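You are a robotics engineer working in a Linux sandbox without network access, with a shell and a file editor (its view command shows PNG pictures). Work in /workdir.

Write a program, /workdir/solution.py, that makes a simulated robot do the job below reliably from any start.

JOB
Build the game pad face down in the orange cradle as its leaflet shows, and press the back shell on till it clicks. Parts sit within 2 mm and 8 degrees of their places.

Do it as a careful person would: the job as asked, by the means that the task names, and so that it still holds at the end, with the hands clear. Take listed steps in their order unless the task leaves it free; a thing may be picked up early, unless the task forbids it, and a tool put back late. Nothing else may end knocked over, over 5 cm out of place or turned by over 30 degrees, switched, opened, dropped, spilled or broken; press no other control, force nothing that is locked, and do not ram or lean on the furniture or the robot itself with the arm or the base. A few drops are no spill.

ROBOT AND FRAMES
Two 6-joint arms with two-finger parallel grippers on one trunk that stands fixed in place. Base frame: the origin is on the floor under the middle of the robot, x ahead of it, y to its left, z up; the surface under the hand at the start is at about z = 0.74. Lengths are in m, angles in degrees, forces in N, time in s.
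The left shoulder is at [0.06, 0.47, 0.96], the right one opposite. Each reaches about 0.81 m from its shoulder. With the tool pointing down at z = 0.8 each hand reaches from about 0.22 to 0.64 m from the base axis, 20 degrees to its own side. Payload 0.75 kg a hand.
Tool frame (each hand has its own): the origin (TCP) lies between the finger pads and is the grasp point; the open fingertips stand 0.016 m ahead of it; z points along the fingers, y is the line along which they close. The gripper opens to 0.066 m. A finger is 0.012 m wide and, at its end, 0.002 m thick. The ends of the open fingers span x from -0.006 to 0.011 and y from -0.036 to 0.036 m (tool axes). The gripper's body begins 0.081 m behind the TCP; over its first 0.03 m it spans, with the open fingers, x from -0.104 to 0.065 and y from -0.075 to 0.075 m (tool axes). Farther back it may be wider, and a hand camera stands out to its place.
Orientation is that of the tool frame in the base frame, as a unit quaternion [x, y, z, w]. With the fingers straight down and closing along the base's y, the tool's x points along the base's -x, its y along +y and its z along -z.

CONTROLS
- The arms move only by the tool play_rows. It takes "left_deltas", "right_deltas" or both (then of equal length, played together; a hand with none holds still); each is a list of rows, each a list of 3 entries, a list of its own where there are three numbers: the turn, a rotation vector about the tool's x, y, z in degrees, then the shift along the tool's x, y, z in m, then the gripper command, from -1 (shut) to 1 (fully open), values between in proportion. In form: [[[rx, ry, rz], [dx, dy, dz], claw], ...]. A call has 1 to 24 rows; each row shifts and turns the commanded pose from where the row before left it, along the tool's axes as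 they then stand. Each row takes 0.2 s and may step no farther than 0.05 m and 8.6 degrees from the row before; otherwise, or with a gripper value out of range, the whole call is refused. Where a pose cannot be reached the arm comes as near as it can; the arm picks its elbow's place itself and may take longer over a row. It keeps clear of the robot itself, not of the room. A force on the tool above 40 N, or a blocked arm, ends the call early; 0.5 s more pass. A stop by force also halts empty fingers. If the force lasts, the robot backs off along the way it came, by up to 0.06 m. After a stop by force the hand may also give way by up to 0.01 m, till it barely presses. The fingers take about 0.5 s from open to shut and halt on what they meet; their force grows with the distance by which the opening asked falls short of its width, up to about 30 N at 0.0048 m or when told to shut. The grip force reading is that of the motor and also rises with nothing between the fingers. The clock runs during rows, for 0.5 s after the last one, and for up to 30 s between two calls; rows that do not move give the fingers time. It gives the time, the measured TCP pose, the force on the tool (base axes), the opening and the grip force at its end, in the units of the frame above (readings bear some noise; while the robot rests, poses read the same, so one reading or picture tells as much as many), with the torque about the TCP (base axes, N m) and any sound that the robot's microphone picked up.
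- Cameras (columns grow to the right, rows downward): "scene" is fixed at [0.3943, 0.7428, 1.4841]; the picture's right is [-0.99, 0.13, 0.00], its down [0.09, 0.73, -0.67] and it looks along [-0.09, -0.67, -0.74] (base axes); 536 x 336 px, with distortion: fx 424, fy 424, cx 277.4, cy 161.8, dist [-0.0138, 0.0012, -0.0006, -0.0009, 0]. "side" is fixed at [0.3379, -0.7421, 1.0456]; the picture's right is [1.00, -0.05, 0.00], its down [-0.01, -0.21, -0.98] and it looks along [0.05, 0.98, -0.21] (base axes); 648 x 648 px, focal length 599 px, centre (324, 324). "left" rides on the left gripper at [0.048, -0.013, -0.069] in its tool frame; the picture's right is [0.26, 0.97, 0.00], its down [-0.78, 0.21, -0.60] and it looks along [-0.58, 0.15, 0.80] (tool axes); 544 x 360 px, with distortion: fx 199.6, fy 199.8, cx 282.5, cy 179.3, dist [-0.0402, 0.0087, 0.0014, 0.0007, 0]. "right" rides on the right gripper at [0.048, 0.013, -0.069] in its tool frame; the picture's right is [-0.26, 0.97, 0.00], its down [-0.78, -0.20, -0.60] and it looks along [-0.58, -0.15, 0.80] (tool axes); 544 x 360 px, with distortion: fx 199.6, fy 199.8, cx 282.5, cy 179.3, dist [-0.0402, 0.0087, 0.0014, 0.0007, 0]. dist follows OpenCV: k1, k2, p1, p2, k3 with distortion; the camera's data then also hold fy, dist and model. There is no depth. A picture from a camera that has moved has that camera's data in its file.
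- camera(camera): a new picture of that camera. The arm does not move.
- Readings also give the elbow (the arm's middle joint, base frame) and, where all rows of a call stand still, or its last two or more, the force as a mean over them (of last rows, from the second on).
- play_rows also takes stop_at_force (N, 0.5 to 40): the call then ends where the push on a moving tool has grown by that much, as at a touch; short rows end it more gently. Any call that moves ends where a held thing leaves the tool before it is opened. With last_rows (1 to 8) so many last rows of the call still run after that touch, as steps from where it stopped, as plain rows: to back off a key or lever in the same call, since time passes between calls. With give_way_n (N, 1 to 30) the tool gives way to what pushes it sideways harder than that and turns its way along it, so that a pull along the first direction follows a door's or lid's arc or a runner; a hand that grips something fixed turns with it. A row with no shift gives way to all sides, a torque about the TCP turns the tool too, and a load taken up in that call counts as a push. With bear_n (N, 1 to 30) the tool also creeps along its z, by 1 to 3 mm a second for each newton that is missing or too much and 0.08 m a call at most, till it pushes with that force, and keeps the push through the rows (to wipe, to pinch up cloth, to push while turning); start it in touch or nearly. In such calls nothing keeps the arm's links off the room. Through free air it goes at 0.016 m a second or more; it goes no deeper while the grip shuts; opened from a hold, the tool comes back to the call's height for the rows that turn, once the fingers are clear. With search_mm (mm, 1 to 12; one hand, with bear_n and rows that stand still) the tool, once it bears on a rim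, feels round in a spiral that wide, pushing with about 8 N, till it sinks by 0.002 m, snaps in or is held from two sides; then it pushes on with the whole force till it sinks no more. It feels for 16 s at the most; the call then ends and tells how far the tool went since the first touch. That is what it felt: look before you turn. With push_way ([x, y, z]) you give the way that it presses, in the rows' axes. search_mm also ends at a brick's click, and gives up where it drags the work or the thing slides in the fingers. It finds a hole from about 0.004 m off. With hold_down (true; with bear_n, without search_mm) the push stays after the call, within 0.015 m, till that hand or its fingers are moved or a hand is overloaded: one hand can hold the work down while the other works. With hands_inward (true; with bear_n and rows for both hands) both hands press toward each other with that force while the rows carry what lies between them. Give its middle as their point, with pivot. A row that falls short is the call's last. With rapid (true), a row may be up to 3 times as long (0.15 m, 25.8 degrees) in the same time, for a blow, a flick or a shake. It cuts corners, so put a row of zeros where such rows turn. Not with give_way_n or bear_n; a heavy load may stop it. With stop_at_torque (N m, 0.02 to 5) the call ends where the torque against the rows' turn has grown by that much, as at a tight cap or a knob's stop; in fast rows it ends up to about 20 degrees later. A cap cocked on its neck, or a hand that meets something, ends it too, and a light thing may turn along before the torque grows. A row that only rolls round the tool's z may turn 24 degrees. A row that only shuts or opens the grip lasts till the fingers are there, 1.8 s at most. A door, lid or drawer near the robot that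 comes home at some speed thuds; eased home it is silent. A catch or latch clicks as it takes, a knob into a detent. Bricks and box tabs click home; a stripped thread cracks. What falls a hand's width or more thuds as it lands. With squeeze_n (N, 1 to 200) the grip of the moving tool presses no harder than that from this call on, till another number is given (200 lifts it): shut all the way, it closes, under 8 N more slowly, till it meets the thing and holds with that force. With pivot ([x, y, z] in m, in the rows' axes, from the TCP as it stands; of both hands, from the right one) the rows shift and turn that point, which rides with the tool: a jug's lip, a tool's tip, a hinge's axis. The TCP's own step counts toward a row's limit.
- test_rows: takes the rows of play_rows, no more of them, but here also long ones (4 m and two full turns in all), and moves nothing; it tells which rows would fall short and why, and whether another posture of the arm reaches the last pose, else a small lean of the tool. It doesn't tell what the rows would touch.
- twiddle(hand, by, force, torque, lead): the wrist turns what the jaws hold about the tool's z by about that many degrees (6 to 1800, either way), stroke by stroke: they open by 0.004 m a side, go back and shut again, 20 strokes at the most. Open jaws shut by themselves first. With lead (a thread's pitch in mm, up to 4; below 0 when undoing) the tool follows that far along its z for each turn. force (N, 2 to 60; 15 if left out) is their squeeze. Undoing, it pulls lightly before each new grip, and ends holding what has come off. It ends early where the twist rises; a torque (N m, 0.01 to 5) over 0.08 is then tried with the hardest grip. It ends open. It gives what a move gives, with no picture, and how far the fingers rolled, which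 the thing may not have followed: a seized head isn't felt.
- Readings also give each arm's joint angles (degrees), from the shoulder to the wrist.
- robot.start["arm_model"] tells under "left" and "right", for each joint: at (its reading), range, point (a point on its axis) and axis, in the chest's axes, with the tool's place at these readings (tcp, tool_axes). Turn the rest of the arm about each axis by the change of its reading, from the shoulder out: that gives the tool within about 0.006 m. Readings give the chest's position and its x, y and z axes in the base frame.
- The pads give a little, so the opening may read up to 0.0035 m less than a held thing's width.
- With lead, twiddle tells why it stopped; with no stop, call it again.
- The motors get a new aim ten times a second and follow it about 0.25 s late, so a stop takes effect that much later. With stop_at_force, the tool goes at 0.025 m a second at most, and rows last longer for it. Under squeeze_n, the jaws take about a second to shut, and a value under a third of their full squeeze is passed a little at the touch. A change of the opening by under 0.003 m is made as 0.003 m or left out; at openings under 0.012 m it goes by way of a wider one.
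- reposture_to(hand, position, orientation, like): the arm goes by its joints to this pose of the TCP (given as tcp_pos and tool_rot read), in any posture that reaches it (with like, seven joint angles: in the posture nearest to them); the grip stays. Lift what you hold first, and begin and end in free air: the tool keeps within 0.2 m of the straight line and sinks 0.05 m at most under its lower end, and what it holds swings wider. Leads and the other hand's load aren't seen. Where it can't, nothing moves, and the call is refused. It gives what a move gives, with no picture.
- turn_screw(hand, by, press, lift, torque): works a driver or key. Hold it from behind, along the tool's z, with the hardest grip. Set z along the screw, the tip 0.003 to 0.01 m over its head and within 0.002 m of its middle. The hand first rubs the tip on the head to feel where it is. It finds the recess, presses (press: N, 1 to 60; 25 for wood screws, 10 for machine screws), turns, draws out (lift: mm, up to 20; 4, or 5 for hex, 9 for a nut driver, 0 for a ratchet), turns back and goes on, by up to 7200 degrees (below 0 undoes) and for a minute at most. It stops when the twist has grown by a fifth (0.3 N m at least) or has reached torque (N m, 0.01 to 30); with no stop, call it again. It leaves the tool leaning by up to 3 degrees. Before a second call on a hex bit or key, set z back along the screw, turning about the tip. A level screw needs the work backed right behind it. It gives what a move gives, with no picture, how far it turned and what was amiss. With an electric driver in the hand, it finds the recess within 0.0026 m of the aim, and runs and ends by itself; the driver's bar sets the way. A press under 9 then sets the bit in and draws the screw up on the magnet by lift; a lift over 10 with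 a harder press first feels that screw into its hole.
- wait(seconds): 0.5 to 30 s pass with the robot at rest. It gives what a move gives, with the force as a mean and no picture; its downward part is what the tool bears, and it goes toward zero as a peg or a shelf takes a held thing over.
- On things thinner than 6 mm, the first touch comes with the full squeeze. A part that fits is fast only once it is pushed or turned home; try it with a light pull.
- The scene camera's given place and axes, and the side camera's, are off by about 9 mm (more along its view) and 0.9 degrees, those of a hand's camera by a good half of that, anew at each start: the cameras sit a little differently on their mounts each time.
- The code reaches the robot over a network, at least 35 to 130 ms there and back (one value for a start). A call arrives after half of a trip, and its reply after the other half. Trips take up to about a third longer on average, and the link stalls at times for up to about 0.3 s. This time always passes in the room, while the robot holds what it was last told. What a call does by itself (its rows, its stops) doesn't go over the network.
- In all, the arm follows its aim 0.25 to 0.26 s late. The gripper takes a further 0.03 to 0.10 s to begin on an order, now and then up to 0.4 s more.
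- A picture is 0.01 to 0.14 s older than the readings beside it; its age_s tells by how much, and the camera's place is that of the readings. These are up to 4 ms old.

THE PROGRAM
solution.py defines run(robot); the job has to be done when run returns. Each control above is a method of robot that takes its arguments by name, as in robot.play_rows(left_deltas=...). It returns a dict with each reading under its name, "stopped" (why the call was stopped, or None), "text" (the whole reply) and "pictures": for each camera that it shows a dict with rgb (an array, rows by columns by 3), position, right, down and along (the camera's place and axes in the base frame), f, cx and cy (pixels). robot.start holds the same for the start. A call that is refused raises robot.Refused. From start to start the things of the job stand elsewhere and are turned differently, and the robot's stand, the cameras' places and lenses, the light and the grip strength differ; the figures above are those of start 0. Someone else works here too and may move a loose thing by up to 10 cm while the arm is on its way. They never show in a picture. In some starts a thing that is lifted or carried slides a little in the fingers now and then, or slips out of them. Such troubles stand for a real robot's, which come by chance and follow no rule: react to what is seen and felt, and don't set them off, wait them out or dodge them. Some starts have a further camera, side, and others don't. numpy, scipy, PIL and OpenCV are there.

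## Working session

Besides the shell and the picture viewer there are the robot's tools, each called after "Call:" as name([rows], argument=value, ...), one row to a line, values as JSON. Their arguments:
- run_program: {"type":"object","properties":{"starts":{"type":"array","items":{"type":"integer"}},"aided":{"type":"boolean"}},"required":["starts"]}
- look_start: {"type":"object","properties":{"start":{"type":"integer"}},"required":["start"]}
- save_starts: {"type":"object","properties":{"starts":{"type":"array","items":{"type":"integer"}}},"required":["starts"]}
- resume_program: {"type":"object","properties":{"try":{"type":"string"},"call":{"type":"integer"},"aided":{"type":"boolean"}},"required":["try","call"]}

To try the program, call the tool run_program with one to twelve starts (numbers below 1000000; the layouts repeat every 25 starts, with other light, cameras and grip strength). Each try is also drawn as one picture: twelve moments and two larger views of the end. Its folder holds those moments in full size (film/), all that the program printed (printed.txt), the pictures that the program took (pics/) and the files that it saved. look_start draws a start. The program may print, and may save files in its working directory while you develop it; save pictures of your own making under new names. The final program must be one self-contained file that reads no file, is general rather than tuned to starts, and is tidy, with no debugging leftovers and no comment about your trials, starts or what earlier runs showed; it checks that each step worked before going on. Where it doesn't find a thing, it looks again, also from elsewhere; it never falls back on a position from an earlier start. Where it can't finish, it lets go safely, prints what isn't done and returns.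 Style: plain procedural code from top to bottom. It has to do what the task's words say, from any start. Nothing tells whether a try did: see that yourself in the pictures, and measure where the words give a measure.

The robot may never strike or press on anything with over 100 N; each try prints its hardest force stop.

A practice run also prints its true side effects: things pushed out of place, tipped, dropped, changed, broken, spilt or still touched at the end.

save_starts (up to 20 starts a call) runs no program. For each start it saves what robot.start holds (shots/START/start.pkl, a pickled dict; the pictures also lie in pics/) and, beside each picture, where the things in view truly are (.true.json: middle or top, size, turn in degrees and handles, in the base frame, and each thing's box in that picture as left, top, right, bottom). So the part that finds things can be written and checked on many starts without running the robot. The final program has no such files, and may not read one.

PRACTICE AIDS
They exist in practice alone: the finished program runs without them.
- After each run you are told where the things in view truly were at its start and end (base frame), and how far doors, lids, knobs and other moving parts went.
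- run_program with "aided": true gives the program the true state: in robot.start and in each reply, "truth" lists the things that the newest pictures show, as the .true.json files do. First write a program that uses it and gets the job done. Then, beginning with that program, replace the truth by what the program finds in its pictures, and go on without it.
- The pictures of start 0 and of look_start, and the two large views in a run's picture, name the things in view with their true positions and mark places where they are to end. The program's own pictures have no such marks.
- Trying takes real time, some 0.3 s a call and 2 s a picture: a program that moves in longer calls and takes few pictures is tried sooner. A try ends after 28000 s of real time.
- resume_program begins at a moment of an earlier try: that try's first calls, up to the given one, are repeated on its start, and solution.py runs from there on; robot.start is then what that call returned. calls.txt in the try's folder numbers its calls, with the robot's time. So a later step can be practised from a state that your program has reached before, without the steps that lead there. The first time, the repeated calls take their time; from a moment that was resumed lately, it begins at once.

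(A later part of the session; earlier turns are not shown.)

```bash
cd /workdir && cat src/d_vision.py src/e_belief.py
```

```text
# ---------------------------------------------------------------- drawing the model as a camera would see it

FINE = 2
FINGERS = -2
MAT = -1


def make_view(picture):
    """The picture without lens distortion, at FINE times its size."""
    rows, columns = picture["rgb"].shape[:2]
    lens = np.array([[picture["f"], 0, picture["cx"]], [0, picture.get("fy", picture["f"]), picture["cy"]], [0, 0, 1]])
    focal, centre = picture["f"] * FINE, np.array([picture["cx"], picture["cy"]]) * FINE
    ideal = np.array([[focal, 0, centre[0]], [0, focal, centre[1]], [0, 0, 1]])
    maps = cv2.initUndistortRectifyMap(lens, np.array(picture.get("dist", np.zeros(5)), float), None, ideal,
                                       (columns * FINE, rows * FINE), cv2.CV_32FC1)
    image = cv2.remap(picture["rgb"].astype(np.float32), *maps, cv2.INTER_CUBIC, borderMode=cv2.BORDER_REPLICATE)
    return SimpleNamespace(image=image, focal=focal, centre=centre, size=np.array(image.shape[1::-1]))


def project(view, points):
    return points[..., :2] / np.maximum(points[..., 2:], 0.002) * view.focal + view.centre


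def rays(view, pixels):
    return np.concatenate([(pixels - view.centre) / view.focal, np.ones(np.shape(pixels)[:-1] + (1,))], axis=-1)


def counted(first, counts):
    """Which run each entry belongs to, and its value, for runs first, first + 1, ... of these lengths."""
    run = np.repeat(np.arange(len(counts)), counts)
    return run, np.arange(len(run)) + np.repeat(first - np.cumsum(counts) + counts, counts)


def render(view, bodies, corner, size, zoom=1.0):
    """Rasterise (owner, mesh, pose in the camera) bodies: the face and 1 / depth at each pixel of a window."""
    width, height = int(size[0] * zoom), int(size[1] * zoom)
    lens = SimpleNamespace(focal=view.focal * zoom, centre=(view.centre - corner + 0.5) * zoom - 0.5)
    nearest = np.zeros(width * height, np.int64)
    owners, paints, normals = [[MAT]], [[0]], [np.zeros((1, 3))]
    for owner, mesh, pose in bodies:
        normal = mesh.normal @ pose[:3, :3].T
        offset = np.sum(normal * apply(pose, mesh.middle), axis=1)
        facing = offset[mesh.face] < -1e-6
        a, b, face = apply(pose, mesh.start[facing]), apply(pose, mesh.end[facing]), mesh.face[facing]
        cut = (a[:, 2] < 0.002) != (b[:, 2] < 0.002)
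        knee = a[cut] + (b[cut] - a[cut]) * (0.002 - a[cut, 2:]) / (b[cut, 2:] - a[cut, 2:])
        a, b = project(lens, np.vstack([a[~cut], a[cut], knee])), project(lens, np.vstack([b[~cut], knee, b[cut]]))
        face = np.r_[face[~cut], face[cut], face[cut]]
        ends = np.clip(np.ceil(np.sort(np.c_[a[:, 1], b[:, 1]])), 0, height).astype(int)
        edge, row = counted(ends[:, 0], ends[:, 1] - ends[:, 0])
        x = a[edge, 0] + (row - a[edge, 1]) * (b - a)[edge, 0] / (b - a)[edge, 1]
        order = np.lexsort((x, row, face[edge]))
        x = np.clip(np.ceil(x[order]), 0, width).astype(int).reshape(-1, 2)
        row, face = row[order[::2]], face[edge[order[::2]]]
        plane = normal[face] / offset[face, None] * 1e7
        near = np.sum(plane * rays(lens, np.c_[x[:, 0], row]), axis=1).astype(np.int64) << 16
        slope = (plane[:, 0] / lens.focal).astype(np.int64) << 16
        span, step = counted(0, x[:, 1] - x[:, 0])
        np.maximum.at(nearest, (row * width + x[:, 0])[span] + step,
                      (near + face + sum(map(len, owners)))[span] + slope[span] * step)
        owners.append([owner] * len(normal))
        paints.append(mesh.paint)
        normals.append(normal * mesh.light)
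    nearest = nearest.reshape(height, width)
    return SimpleNamespace(face=(nearest & 0xFFFF).astype(np.int32), near=(nearest >> 16).astype(np.float32) / 1e7,
                           owner=np.concatenate(owners), paint=np.concatenate(paints), normal=np.vstack(normals))


def shade(drawing, up):
    """Expected colour of each face under light from above."""
    level = np.where(drawing.owner == MAT, 1.0, drawing.normal @ up)
    return (np.array(list(PAINT.values()))[drawing.paint] * (0.6 + 0.4 * level[:, None])).astype(np.float32)


def sums_by(index, values, count):
    return np.stack([np.bincount(index, values[:, c], count) for c in range(values.shape[1])], axis=1)


def adapt_colours(drawing, colour, image, inner):
    """Face colours as the picture shows them at the inner pixels; thin faces follow others of their paint."""
    face = drawing.face[inner]
    seen, area = sums_by(face, image[inner], len(colour)), np.bincount(face, minlength=len(colour))[:, None]
    expected = colour * area
    gain = (seen.sum() + 1) / (expected.sum() + 1)
    paint_gain = ((sums_by(drawing.paint, seen, len(PAINT)) + 500 * gain)
                  / (sums_by(drawing.paint, expected, len(PAINT)) + 500))
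    return ((seen + 6 * colour * paint_gain[drawing.paint]) / (area + 6)).astype(np.float32)


def grow(mask, pixels):
    return cv2.dilate(mask.astype(np.uint8), np.ones((2 * pixels + 1,) * 2, np.uint8)) > 0


def slopes(image):
    return cv2.Sobel(image, cv2.CV_32F, 1, 0, scale=1 / 8), cv2.Sobel(image, cv2.CV_32F, 0, 1, scale=1 / 8)


def window_for(view, bodies, owner, margin):
    """Corner and size of the part of the picture round a body, or None if it is out of view."""
    points = np.vstack([apply(pose, mesh.start) for who, mesh, pose in bodies if who == owner])
    pixels = project(view, points)
    low = np.maximum(pixels.min(axis=0) - margin, 0).astype(int) // 4 * 4
    high = np.minimum(pixels.max(axis=0) + margin, view.size).astype(int) // 4 * 4
    return (low, high - low) if points[:, 2].max() > 0.02 and np.all(high - low >= 16) else None


def cut_out(view, corner, size):
    return view.image[corner[1]:corner[1] + size[1], corner[0]:corner[0] + size[0]]


# ---------------------------------------------------------------- matching the drawing to the picture

CLOSE_SEARCH = ((10, True), (5, True))
WIDE_SEARCH = ((16, False), (8, True), (5, True))
PLAIN_EDGE = np.exp(-np.arange(-5, 6) ** 2 / 6).astype(np.float32)


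def edge_field(image):
    """Colour gradients, saturated so that faint and strong edges count nearly alike."""
    field = np.dstack(slopes(cv2.GaussianBlur(image, (0, 0), 0.9)))
    return field / np.sqrt(np.sum(field ** 2, axis=2, keepdims=True) + 36)


def best_shift(view, bodies, owner, up, reach):
    """Slide the first body, level, over the picture by up to reach pixels: the best score and its pose there."""
    window, pose = window_for(view, bodies, owner, 8), bodies[0][2]
    if window is None:
        return 0.0, pose
    corner, size = window
    step = 4 if size.prod() > 60000 else 2
    reach = int(np.ceil(reach / step))
    drawing = render(view, bodies, corner, size, 2 / step)
    who = drawing.owner[drawing.face[::2, ::2]]
    drawn = edge_field(cv2.resize(shade(drawing, up)[drawing.face], None, fx=0.5, fy=0.5, interpolation=cv2.INTER_AREA))
    drawn *= (grow(who == owner, 1) & ~(grow(who == FINGERS, 2) & (owner != FINGERS)))[..., None]
    around = size + 2 * reach * step
    seen = cv2.getRectSubPix(view.image, tuple(map(int, around)), tuple(map(float, corner + (size - 1) / 2)))
    seen = edge_field(cv2.resize(seen, tuple(map(int, around // step)), interpolation=cv2.INTER_AREA))
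    score = sum(cv2.matchTemplate(seen[..., c:c + 3].copy(), drawn[..., c:c + 3].copy(), cv2.TM_CCORR) for c in (0, 3))
    pixels = (np.array(np.unravel_index(score.argmax(), score.shape))[::-1] - reach) * step
    edge = (who == owner) & (np.sum(drawn ** 2, axis=2) > 0.3)
    if not edge.any():
        return 0.0, pose
    middle = rays(view, corner + step * np.argwhere(edge).mean(axis=0)[::-1]) / drawing.near[::2, ::2][edge].mean()
    ray = rays(view, project(view, middle) + pixels)
    return float(score.max() / (np.sum(drawn ** 2) + 5)), shift(*ray * (up @ middle) / (up @ ray) - middle) @ pose


def profiles(image, pixels, normals, half):
    """Colour slopes across edges, averaged a little along them."""
    across = np.arange(-half - 1, half + 2)[None, :, None] * normals[:, None]
    total = 0
    for side in (-2, 0, 2):
        places = (pixels[:, None] + across + side * normals[:, None, ::-1] * (1, -1)).astype(np.float32)
        total = total + cv2.remap(image, places, None, cv2.INTER_LINEAR, borderMode=cv2.BORDER_REPLICATE)
    return (total[:, 2:] - total[:, :-2]) / 6


def match_edges(view, bodies, owner, up, reach, adapt):
    """Points on the body's drawn edges, and how well the picture fits at each offset across them."""
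    window = window_for(view, bodies, owner, 14)
    if window is None:
        return None
    corner, size = window
    drawing = render(view, bodies, corner, size)
    colour = shade(drawing, up)
    sharp = colour[drawing.face]
    jump = np.zeros(drawing.face.shape, bool)
    jump[:, 1:] |= cv2.transform(cv2.absdiff(sharp[:, 1:], sharp[:, :-1]), np.ones((1, 3))) > 18
    jump[1:] |= cv2.transform(cv2.absdiff(sharp[1:], sharp[:-1]), np.ones((1, 3))) > 18
    who = drawing.owner[drawing.face]
    vague = drawing.paint[drawing.face] == list(PAINT).index("vague")
    usable = jump & grow(who == owner, 1) & ~grow(vague | (who == FINGERS) & (owner != FINGERS), 6)
    row, column = np.nonzero(usable[8:-8, 8:-8])
    keep = np.unique(row // 3 * size[0] + column // 3, return_index=True)[1]
    keep = keep[np.linspace(0, len(keep) - 1, min(len(keep), 1200)).astype(int)]
    row, column = row[keep] + 8, column[keep] + 8
    beside = np.array([(0, 0), (0, -1), (-1, 0)])
    side = beside[drawing.near[row[:, None] + beside[:, 0], column[:, None] + beside[:, 1]].argmax(axis=1)]
    row, column = row + side[:, 0], column + side[:, 1]
    own = who[row, column] == owner
    row, column = row[own], column[own]
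    if len(row) < 12:
        return None
    inner = ~grow(jump, 2)
    adapted = adapt_colours(drawing, colour, cut_out(view, corner, size), inner)
    faces = drawing.face[inner & (who == owner)]
    tint = np.median(off_colour(adapted[faces], colour[faces])) if len(faces) else 0.0
    colour = adapted if adapt else colour
    if size.prod() < 50000:
        drawn = cv2.resize(colour[render(view, bodies, corner, size, 2).face], None, fx=0.5, fy=0.5,
                           interpolation=cv2.INTER_AREA)
    else:
        drawn = colour[drawing.face]
    dx, dy = slopes(cv2.GaussianBlur(sharp, (0, 0), 1.5))
    patch = np.mgrid[-2:3, -2:3].reshape(2, 1, -1)
    dx, dy = (d[row[:, None] + patch[0], column[:, None] + patch[1]] for d in (dx, dy))
    angle = 0.5 * np.arctan2(2 * np.sum(dx * dy, axis=(1, 2)), np.sum(dx * dx - dy * dy, axis=(1, 2)))
    normals, pixels = np.c_[np.cos(angle), np.sin(angle)], np.c_[column, row].astype(float)
    taper = np.hanning(13)[1:-1].astype(np.float32)
    model = profiles(cv2.GaussianBlur(drawn, (0, 0), 1.4), pixels, normals, 5)
    seen = profiles(view.image, pixels + corner, normals, 5 + reach)
    seen = np.lib.stride_tricks.sliding_window_view(seen, len(taper), axis=1)
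    shared = np.einsum("nsck,nkc->ns", seen, model * taper[:, None])
    seen_power = np.einsum("nsck,nsck,k->ns", seen, seen, taper)
    model_power = np.einsum("nkc,nkc,k->n", model, model, taper)[:, None]
    fit = shared / np.sqrt((seen_power + 0.08 * model_power + 15) * (model_power + 15))
    if adapt:
        step = np.einsum("nsck,k->nsc", seen, PLAIN_EDGE * taper) / np.sqrt(PLAIN_EDGE ** 2 @ taper)
        single = np.sum(np.einsum("nkc,k->nc", model, PLAIN_EDGE * taper) ** 2, axis=1)[:, None] + 15
        single = single > 0.85 * model_power * (PLAIN_EDGE ** 2 @ taper)
        fit = np.maximum(fit, 0.75 * single * np.linalg.norm(step, axis=2) / np.sqrt(seen_power + 20))
    points = rays(view, pixels + corner) / drawing.near[row, column, None]
    return SimpleNamespace(points=points, pixels=pixels + corner, normals=normals, fit=fit, tint=float(tint))


def off_colour(seen, painted):
    """How far colours are from their paint, allowing for shade and for glare."""
    seen, painted = ((colours + 8) / np.sum(colours + 8, axis=-1, keepdims=True) - 1 / 3 for colours in (seen, painted))
    strength = np.sum(seen * painted, axis=-1, keepdims=True) / (np.sum(painted ** 2, axis=-1, keepdims=True) + 1e-9)
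    return np.linalg.norm(seen - np.clip(strength, 0.4, 1.4) * painted, axis=-1)


def edge_offsets(edges, expected, spread):
    """For each edge point the best fitting offset near the expected one, and how well it fits."""
    reach = edges.fit.shape[1] // 2
    before, fit, after = edges.fit[:, :-2], edges.fit[:, 1:-1], edges.fit[:, 2:]
    offsets = np.arange(1 - reach, reach) + 0.5 * (after - before) / np.maximum(2 * fit - before - after, 1e-6)
    merit = np.where((fit >= before) & (fit > after), fit, 0) / (1 + ((offsets - expected[:, None]) / spread) ** 2 / 4)
    best = np.arange(len(fit)), merit.argmax(axis=1)
    return np.where(merit[best] > 0, offsets[best], 0), np.where(merit[best] > 0, fit[best], 0)


def edge_motion(view, edges, pose, local):
    """How far edge points have moved across their edges at this pose, and how that changes with the pose."""
    points = apply(pose, local)
    moved = np.sum((project(view, points) - edges.pixels) * edges.normals, axis=1)
    along = np.c_[edges.normals, -np.sum(edges.normals * points[:, :2], axis=1) / points[:, 2]]
    along = (along * view.focal / points[:, 2:]) @ pose[:3, :3]
    return moved, np.c_[np.cross(local, along), along]


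def fit_pose(view, bodies, owner, up, pose, prior, doubt, passes):
    """Refine a body's pose in the camera from the picture's edges, given a prior pose and its covariance."""
    stiffness, drawn_at = np.linalg.inv(doubt), next(p for who, _, p in bodies if who == owner)
    for reach, adapt in passes:
        moved = [(who, mesh, pose @ inverse(drawn_at) @ p if who == owner else p) for who, mesh, p in bodies]
        edges = match_edges(view, moved, owner, up, reach, adapt)
        if edges is None:
            return None
        local = apply(inverse(pose), edges.points)
        noise = 0.6 ** 2 * (1 + len(local) / 100)
        for spread in np.geomspace(reach / 2, 0.7, 8):
            expected, jacobian = edge_motion(view, edges, pose, local)
            offsets, fit = edge_offsets(edges, expected, spread)
            error = offsets - expected
            weight = np.clip(fit * 2 - 0.8, 0, 1) ** 2 / (1 + (error / spread / 1.5) ** 2) ** 2
            information = jacobian.T @ (jacobian * weight[:, None]) / noise
            pull = jacobian.T @ (weight * error) / noise
            step = np.linalg.solve(information + stiffness, pull - stiffness @ to_twist(inverse(prior) @ pose))
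            pose = pose @ from_twist(step)
    good = (fit > 0.55) & (np.abs(error) < 1.5)
    telling = (jacobian[:, 2:5] / (np.abs(local[:, :2]).max(), 1, 1) * edges.points[:, 2:] / view.focal) ** 2
    return SimpleNamespace(pose=pose, information=information, pull=pull - information @ step, share=good.mean(),
                           count=int(good.sum()), tint=edges.tint, quality=float(weight.mean()),
                           support=(good @ telling + 1) / (telling.sum(axis=0) + 1))


# ---------------------------------------------------------------- where things are: one Kalman filter for all

# An arm's errors: joint offsets and the give of shoulder and elbow (degrees), the place of its base, a fixed twist
# of the tool, and a twist that drifts as the posture changes.
DRIFT = twist_scale(0.25, 0.7)
ARM_DOUBT = np.r_[0.8, 1.0, 1.2, 2.0, 2.0, 2.0, 0.5, 1.0, 3 * MM, 3 * MM, 4 * MM, twist_scale(0.3, 1.0), DRIFT]
TOOL_OFFSET = np.array([0, 0, 0, -1.1, 0, -2.5]) * MM


def tool_pose(arm, q, errors=None):
    """Where the tool truly is when the motors read q."""
    errors = arm.errors if errors is None else errors
    upper, fore = np.sin(np.radians([q[1] + UPPER_ARM_BEND, q[1] + q[2]]))
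    give = np.r_[0, errors[6] * (0.8 * upper + 0.5 * fore), errors[7] * 0.5 * fore, 0, 0, 0]
    return (shift(*errors[8:11]) @ forward(arm.hand, q + errors[:6] + give)
            @ from_twist(TOOL_OFFSET + errors[11:17] + errors[17:]))


def motor_angles(arm, pose):
    """What the motors read when the tool truly is at this pose."""
    q = joints_for(arm.hand, pose)
    for _ in range(4):
        q = joints_for(arm.hand, forward(arm.hand, q) @ inverse(tool_pose(arm, q)) @ pose)
    return q


def arm_moved(job, arm, q):
    keep, slot = np.exp(-(0.6 + norm((q - arm.q) * (1.5, 1.5, 1, 0.7, 0.7, 0.4))) / 60), arm.slot[17:]
    arm.q = q
    arm.errors[17:] *= keep
    job.doubt[slot] *= keep
    job.doubt[:, slot] *= keep
    job.doubt[slot, slot] += (1 - keep ** 2) * DRIFT ** 2


def where(thing):
    """Pose in the base frame of a hand or a part."""
    if thing.kind == "arm":
        return tool_pose(thing, thing.q)
    return thing.pose if thing.parent is None else where(thing.parent) @ thing.pose


def sensitivity(job, thing):
    """How the pose of a hand or a part twists with each state of the filter."""
    matrix = np.zeros((6, len(job.doubt)))
    if thing.kind == "arm":
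        matrix[:, thing.slot] = slopes_of(lambda errors: tool_pose(thing, thing.q, errors), thing.errors)
        return matrix
    matrix[:, thing.slot] = np.eye(6)
    return matrix if thing.parent is None else matrix + adjoint(inverse(thing.pose)) @ sensitivity(job, thing.parent)


def relative(job, frame, part):
    """Pose of a part as seen from a hand, another part or (None) the base, and its sensitivity."""
    if frame is None:
        return where(part), sensitivity(job, part)
    pose = inverse(where(frame)) @ where(part)
    return pose, sensitivity(job, part) - adjoint(inverse(pose)) @ sensitivity(job, frame)


def loosen(job, part, doubt):
    job.doubt[np.ix_(part.slot, part.slot)] += doubt


def attach(job, part, parent):
    """From now on the part rides with this hand or part, or (None) stays on the table."""
    change = np.eye(len(job.doubt))
    part.pose, change[part.slot] = relative(job, parent, part)
    part.parent, job.doubt = parent, change @ job.doubt @ change.T


def suppose(job, part, pose, doubt, parent=None):
    """Drop what was known about a part and start from this pose."""
    part.pose, part.parent = pose, parent
    job.doubt[part.slot] = 0
    job.doubt[:, part.slot] = 0
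    loosen(job, part, doubt)


def correct(job, matrix, information, pull, noise):
    """Take in a measurement of matrix @ state, given by its information and its weighted surprise."""
    shared = job.doubt @ matrix.T
    gain = shared @ np.linalg.inv(information @ (matrix @ shared + noise) + np.eye(len(matrix)))
    job.doubt -= gain @ information @ shared.T
    job.doubt = (job.doubt + job.doubt.T) / 2
    step = gain @ pull
    for arm in job.arms:
        arm.errors = arm.errors + step[arm.slot]
    for part in job.parts:
        if part.pose is not None:
            part.pose = part.pose @ from_twist(step[part.slot])
```

```bash
cd /workdir && cat src/f_seeing.py
```

```text
# ---------------------------------------------------------------- finding and following the parts in the pictures

MAP_CORNER, MAP_SIZE = np.array([0.04, -0.6]), np.array([800, 1200])
STUMP_HEIGHT = 0.008
FREE_MARGIN = 7
TARGET = 0


def camera_pose(picture):
    left, _, right = np.linalg.svd(np.c_[picture["right"], picture["down"], picture["along"]])
    return make_pose(left @ right, picture["position"])


def calibrate_camera(arm, picture):
    """Learn from the open fingers how the camera sits on the hand, and from the mat how it sees colours."""
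    view, mount = make_view(picture), inverse(forward(arm.hand, arm.q)) @ camera_pose(picture)
    mesh, doubt, fits = finger_mesh(arm.opening), adjoint(mount) @ variance(0.4, (4, 4, 8)) @ adjoint(mount).T, []
    for depth in np.arange(-15, 22, 3) * MM:
        pose = shift(0, 0, depth) @ inverse(mount)
        for reach in (60, 16):
            pose = best_shift(view, [(FINGERS, mesh, pose)], FINGERS, -UP, reach)[1]
        fits.append(fit_pose(view, [(FINGERS, mesh, pose)], FINGERS, -mount[2, :3], pose, inverse(mount), doubt,
                             WIDE_SEARCH))
    fit = max(filter(None, fits), key=lambda fit: fit.quality)
    red, green, blue = view.image.transpose(2, 0, 1)
    mat = view.image[(green > 1.15 * red) & (green > 1.02 * blue) & (green > 60)]
    if fit.quality > arm.eye_quality and len(mat) > 10000:
        arm.eye, arm.eye_quality = fit.pose, fit.quality
        arm.gains = np.float32(PAINT["mat"] / np.median(mat, axis=0))
    note("eye", arm.hand, fit.share, fit.quality, arm.gains)  #dev


def tone(colours):
    """Colours on a scale on which light and shade count for little."""
    logs = np.log(np.maximum(np.float32(colours), 0) + 12)
    return logs - 0.75 * logs.mean(axis=-1, keepdims=True)


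def unlike(view, paint):
    return np.linalg.norm(view.tones - tone(PAINT[paint]), axis=2)


def look(job, arm):
    """A new picture from a hand's camera."""
    picture = job.robot.camera(camera=arm.hand)["pictures"][arm.hand]
    if arm.eye_quality < 0.5 and arm.opening > 0.06 and not load_of(job, arm):
        calibrate_camera(arm, picture)
    view = make_view(picture)
    view.image *= arm.gains
    view.arm, view.fingers = arm, (FINGERS, finger_mesh(arm.opening), arm.eye)
    view.tones = tone(cv2.GaussianBlur(view.image, (0, 0), 1.2)[::FINE, ::FINE])
    view.hidden = grow(render(view, [view.fingers], np.zeros(2), view.size, 1 / FINE).face > 0, 3)
    view.mat = (unlike(view, "mat") < 0.14) & ~view.hidden
    return view


def load_of(job, arm):
    return next((part for part in job.parts if part.parent is arm), None)


def world_in(view):
    """Pose of the base frame in the camera."""
    return view.arm.eye @ inverse(where(view.arm))


def on_map(view, mask, height):
    """Which cells of the map, taken at this height over the table, lie in a mask of the picture."""
    pose = world_in(view) @ shift(*MAP_CORNER, TABLE_Z + height)
    lens = np.array([[view.focal, 0, view.centre[0]], [0, view.focal, view.centre[1]], [0, 0, FINE]])
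    to_picture = lens @ np.c_[pose[:3, 1] * MM, pose[:3, 0] * MM, pose[:3, 3]]
    steep = rays(view, FINE * np.indices(mask.shape)[::-1].transpose(1, 2, 0)) @ pose[:3, 2] < -0.45
    return cv2.warpPerspective(np.uint8(mask & steep), to_picture, tuple(MAP_SIZE[::-1]),
                               flags=cv2.WARP_INVERSE_MAP | cv2.INTER_NEAREST) > 0


def covered_by(view, parts, paints=PAINT):
    """The pixels that show these paints on these parts, as far as their places are known."""
    bodies = [(TARGET, part.mesh, world_in(view) @ where(part)) for part in parts if part.pose is not None]
    drawing = render(view, bodies, np.zeros(2), view.size, 1 / FINE)
    wanted = np.array([paint in paints for paint in PAINT])[drawing.paint] & (drawing.owner == TARGET)
    return grow(wanted[drawing.face], 1)


def colour_at(view, part, outline, height):
    """The colour that a picture shows along an outline on a part, at this height (mm) in the part's frame."""
    pixels = project(view, apply(world_in(view) @ where(part), at_height(outline, height) * MM))
    return np.median(cv2.remap(view.image, np.float32([pixels]), None, cv2.INTER_LINEAR)[0], axis=0)


def note_mat(job, view):
    """Mark on the map where a picture shows bare mat, and where it does so with a safe margin."""
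    bare = on_map(view, view.mat, 0)
    job.bare |= bare
    job.free |= ~grow(cv2.medianBlur(np.uint8(~bare), 3), FREE_MARGIN)


def note_stumps(job, view):
    """Mark on the map the rests and holders that a close picture shows."""
    strange = (view.tones[..., 1] - view.tones[..., 0] < 0.09) & ~view.hidden & ~grow(covered_by(view, job.parts), 1)
    job.stumps |= on_map(view, strange, STUMP_HEIGHT - MM)
    job.stumps &= ~on_map(view, view.mat, MM)
    note_mat(job, view)


def shape_of(part):
    """A part's mesh as it is now: between the fingers a key is in the shade, and a rubber pad is squashed."""
    mesh, held = SimpleNamespace(**vars(part.mesh)), part.parent is not None and part.parent.kind == "arm"
    if held and part.kind == "key":
        mesh.light = 0.0
    if held and part.kind == "pad":
        across = np.abs(part.pose[1, :3]).argmax()
        squash = max(0, 1 - (part.parent.opening + 0.8 * MM) / part.size[across])
        scale = 1 + squash * np.where(np.arange(3) == across, -1, 0.4)
        mesh.start, mesh.end, mesh.middle = mesh.start * scale, mesh.end * scale, mesh.middle * scale
    return mesh


def scenery(job, view, part, pose):
    """The bodies to draw for a part at this pose in the camera: itself, the fingers and its neighbours."""
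    def cone(thing, at):
        distance = norm(at[:3, 3])
        return at[:3, 3] / distance, np.arcsin(min(1, (norm(thing.size) / 2 + 0.012) / distance))

    bodies, camera = [(TARGET, shape_of(part), pose), view.fingers], world_in(view)
    axis, width = cone(part, pose)
    for other in job.parts:
        if other is not part and other.pose is not None:
            at = camera @ where(other)
            other_axis, other_width = cone(other, at)
            if axis @ other_axis > np.cos(width + other_width):
                bodies.append((TARGET + 1, other.mesh, at))
    return bodies


def believable(fit, share):
    """Whether about this share of a fit's edges is in the picture, in the right colours. Of many, fewer will do."""
    return (fit is not None and fit.share > share - min(fit.count / 4000, 0.15) and fit.count >= 10
            and fit.support.min() > share - 0.4 and fit.tint < 0.06)


def refit(view, bodies, fit, prior, doubt):
    """Where the picture doesn't bear out a fit's turn or place, try again from either side of it."""
    start, length = fit.pose, np.ptp(bodies[0][1].start[:, 0])
    strides = np.diag([0, 0, 0.01 / length, 0.003 + 0.06 * length, 0.004, 0])[2:5]
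    for axis, step in product(np.argsort(fit.support), (1, -1, 2, -2)):
        if fit.share > 0.25 and fit.count > 40 and fit.support[axis] < 0.5:
            guess = start @ from_twist(step * strides[axis])
            other = fit_pose(view, bodies, TARGET, world_in(view)[:3, 2], guess, prior, doubt, WIDE_SEARCH)
            fit = other if other and other.quality > fit.quality else fit
    return fit


def take_in(job, view, part, fit):
    """Correct the filter by a fit. Blur distorts a small thing, so its distance and its turn count for less."""
    pose, matrix = relative(job, view.arm, part)
    surprise, middle = to_twist(inverse(view.arm.eye @ pose) @ fit.pose), shift(0, 0, part.size[2] / 2)
    sight = inverse(fit.pose @ middle)[:3, 3]
    pixels = part.size.max() * view.focal / norm(sight)
    blur = 1.2 / pixels + (13 / pixels) ** 2
    noise = variance(0.05 + 35 * blur, 0.7 * norm(sight))
    noise[3:, 3:] += np.outer(sight, sight) * blur ** 2
    correct(job, matrix, fit.information, fit.information @ surprise + fit.pull,
            adjoint(middle) @ noise @ adjoint(middle).T)


def track(job, view, part, share=0.62, quality=0.0):
    """Fit a part near where it is expected, and correct the filter by it. False if it isn't seen there."""
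    pose, matrix = relative(job, view.arm, part)
    pose, up = view.arm.eye @ pose, world_in(view)[:3, 2]
    if pose[2, 3] < 0.02:
        return False
    doubt = 4 * matrix @ job.doubt @ matrix.T + variance(0.5, 0.5)
    bodies = scenery(job, view, part, pose)
    reach = np.clip(np.sqrt(np.trace(doubt[3:, 3:])) * view.focal / pose[2, 3], 8, 80)
    fit = fit_pose(view, bodies, TARGET, up, pose, pose, doubt, CLOSE_SEARCH) if reach < 14 else None
    if not believable(fit, 0.85):
        guess = best_shift(view, bodies, TARGET, up, reach)[1]
        wide = fit_pose(view, bodies, TARGET, up, guess, pose, doubt, WIDE_SEARCH)
        fit = max(filter(None, (fit, wide)), key=lambda fit: fit.quality, default=None)
        fit = fit and refit(view, bodies, fit, pose, doubt)
    note_fit("track", job, view, part, fit, pose)  #dev
    if not believable(fit, share) or fit.quality < quality:
        return False
    surprise = to_twist(inverse(pose) @ fit.pose)
    if surprise @ np.linalg.solve(doubt, surprise) > 12:
        return False
    take_in(job, view, part, fit)
    return True


def middle_of(part):
    return apply(where(part), part.size * UP / 2)


def spot_under(part):
    return shift(*middle_of(part)[:2], TABLE_Z) @ rot("z", yaw_of(where(part)))


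def lose(job, part):
    """The part is not where it was thought to be. Once touched, it may lie any way round, and on other things."""
    part.missed.append(spot_under(part))
    part.sure, part.done, part.upset = False, False, part.touched
    suppose(job, part, None, 0)


def often_missed(part, spot):
    return sum(apart(spot, place) < 0.02 for place in part.missed) >= 3


def patches(job, view, part):
    """Patches of a part's colour and about its size, the likeliest first, as poses on the table under them."""
    distance, colour, heights = unlike(view, part.paint), tone(PAINT[part.paint]), height_map(job, part)
    others = [other for other in job.parts if other is not part]
    alike = [paint for paint in PAINT if not part.upset or norm(tone(PAINT[paint]) - colour) < 0.3]
    mask = (distance < unlike(view, "mat")) & (distance < 0.2 + 0.4 * norm(colour - colour.mean())) & ~view.hidden
    camera, familiar, found = inverse(world_in(view)), view.mat | covered_by(view, others), []
    span = int((part.size[1] + 0.02) * view.focal / FINE / (camera[2, 3] - TABLE_Z))
    mask &= ~grow(~grow(familiar | view.hidden, span), span + 1) & ~covered_by(view, others, alike)
    _, labels, stats, _ = cv2.connectedComponentsWithStats(np.uint8(mask))
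    for label in 1 + np.flatnonzero(stats[1:, cv2.CC_STAT_AREA] >= 10):
        blob = labels == label
        ways = rays(view, FINE * np.argwhere(blob)[:, ::-1]) @ camera[:3, :3].T
        if ways[:, 2].max() > -0.15:
            continue
        for level in TABLE_Z + np.array([0.026, 0.018, 0.01]):
            points = camera[:2, 3] + ways[:, :2] * (level - camera[2, 3]) / ways[:, 2:]
            if part.upset and np.median(heights[cells(points)]) > level - 0.01:
                break
        (x, y), sides, angle = cv2.minAreaRect(np.float32(points))
        misfit = norm(np.log((np.sort(sides) + 0.004) / (np.sort(part.size[:2]) + 0.004)))
        if misfit < 0.7 and 0.17 < x < 0.76 and abs(y) < 0.52:
            rim = grow(blob, 5) & ~grow(blob, 2) & ~view.hidden
            surround = familiar[rim].sum() / (rim.sum() + 1)
            if surround > 0.3:
                pose = shift(x, y, TABLE_Z) @ rot("z", angle + 90 * (sides[1] > sides[0]))
                found.append((misfit + 3 * np.median(distance[blob]) - surround, pose))
    return [pose for _, pose in sorted(found, key=lambda entry: entry[0])]


def laid_down(part, turn):
    """The pose, over a spot, of a part that lies there turned like this."""
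    return shift(*-apply(turn, part.size * UP / 2)[:2], -apply(turn, part.mesh.start)[:, 2].min()) @ turn


def resting_poses(part, rise):
    """The ways a part may lie on something this high at a spot, and the doubt about them in the spot's axes."""
    period = 360 // part.turns
    uneven = rise > MM or part.kind in ("pad", "board") or part.upset and part.kind != "key"
    doubt = variance((8, 8, 15), (15, 15, 4)) if uneven else variance((0.05, 0.05, 15), (15, 15, 0.05))
    if part.kind == "key":
        turns = [rot("z", turn) for turn in range(0, period, 15)]
        if part.upset:
            turns += [turn @ rot("x", 180) for turn in turns]
            turns += [rot("z", turn) @ rot(axis, tilt) for turn, axis, tilt
                      in product(range(0, 360, 20), "xy"[:1 + period // 180], (30, 55, 80, 105, 135) if uneven else (80,))]
        return [shift(0, 0, rise) @ laid_down(part, turn) for turn in turns], doubt
    turns = [base + extra for base in range(0, period, 90 if part.kind == "pad" else 180) for extra in (-7, 0, 7)]
    leans = [("x", 0)] + [("x", 16), ("x", -16)] * int(uneven) + [("y", 16), ("y", -16)] * (part.kind == "pad")
    return [shift(0, 0, max(rise, 0.006 * uneven)) @ rot("z", turn) @ rot(*lean) for turn in turns for lean in leans], doubt


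def share_for(part):
    """The share of its edges by which a part is recognised: less, the more often it was missed."""
    return max(0.56, 0.7 - 0.08 * (part.kind == "board") - 0.04 * len(part.missed))


def recognise(job, view, part, spot, reach=0.008):
    """Try each way the part may lie near a spot on the table, and adopt the best if the picture bears it out."""
    camera, hand = world_in(view), sensitivity(job, view.arm)
    up, depth, others = camera[:3, 2], (camera @ spot)[2, 3], scenery(job, view, part, camera @ spot)[1:]
    if depth < 0.03:
        return False
    rise = np.percentile(height_map(job, part)[cells(apply(spot, part.mesh.start))], 70) - TABLE_Z if part.upset else 0
    (restings, spot_doubt), guesses, fits = resting_poses(part, rise), [], []

    def attempt(pose, doubt, fit=None):
        bodies, sway = [(TARGET, part.mesh, pose)] + others, adjoint(inverse(pose) @ view.arm.eye) @ hand
        seen_doubt = doubt + sway @ job.doubt @ sway.T
        fit = (refit(view, bodies, fit, pose, seen_doubt) if fit
               else fit_pose(view, bodies, TARGET, up, pose, pose, seen_doubt, WIDE_SEARCH))
        note_fit("recognise", job, view, part, fit, pose)  #dev
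        if fit and fit.tint < 0.06 and fit.count > part.upset * min(part.size[0] * view.focal / depth, 60):
            fits.append((pose, doubt, fit, seen_doubt))
            fits.sort(key=lambda entry: -entry[2].quality)

    for resting in restings:
        bodies, turn = [(TARGET, part.mesh, camera @ spot @ resting)] + others, adjoint(inverse(resting))
        guesses.append((*best_shift(view, bodies, TARGET, up, (reach + 0.15 * part.size[0]) * view.focal / depth),
                        turn @ spot_doubt @ turn.T))
    for _, pose, doubt in sorted(guesses, key=lambda guess: -guess[0])[:8 if part.upset else 3]:
        attempt(pose, doubt)
    if fits and part.turns == 1:
        attempt(fits[0][2].pose @ rot("z", 180), fits[0][1])
    if not fits or fits[0][2].share < 0.4:
        return False
    attempt(*fits[0][:3])
    pose, doubt, fit, seen_doubt = fits[0]
    if not believable(fit, share_for(part)):
        return False
    surprise = to_twist(inverse(pose) @ fit.pose)
    expected = surprise @ np.linalg.solve(seen_doubt, surprise) < 20
    suppose(job, part, inverse(camera) @ pose, doubt if expected else variance(10, 10))
    take_in(job, view, part, fit)
    part.sure = norm(fit.pose[:3, 3]) < 0.19
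    return True


def discover(job, view, part):
    """Look for a part anywhere in a picture, except where it was often sought in vain."""
    spots = [spot for spot in patches(job, view, part) if not often_missed(part, spot)][:3]
    found = any(recognise(job, view, part, spot) for spot in spots)
    part.sure, part.hints = False, [] if found else part.hints + spots
    return found
```

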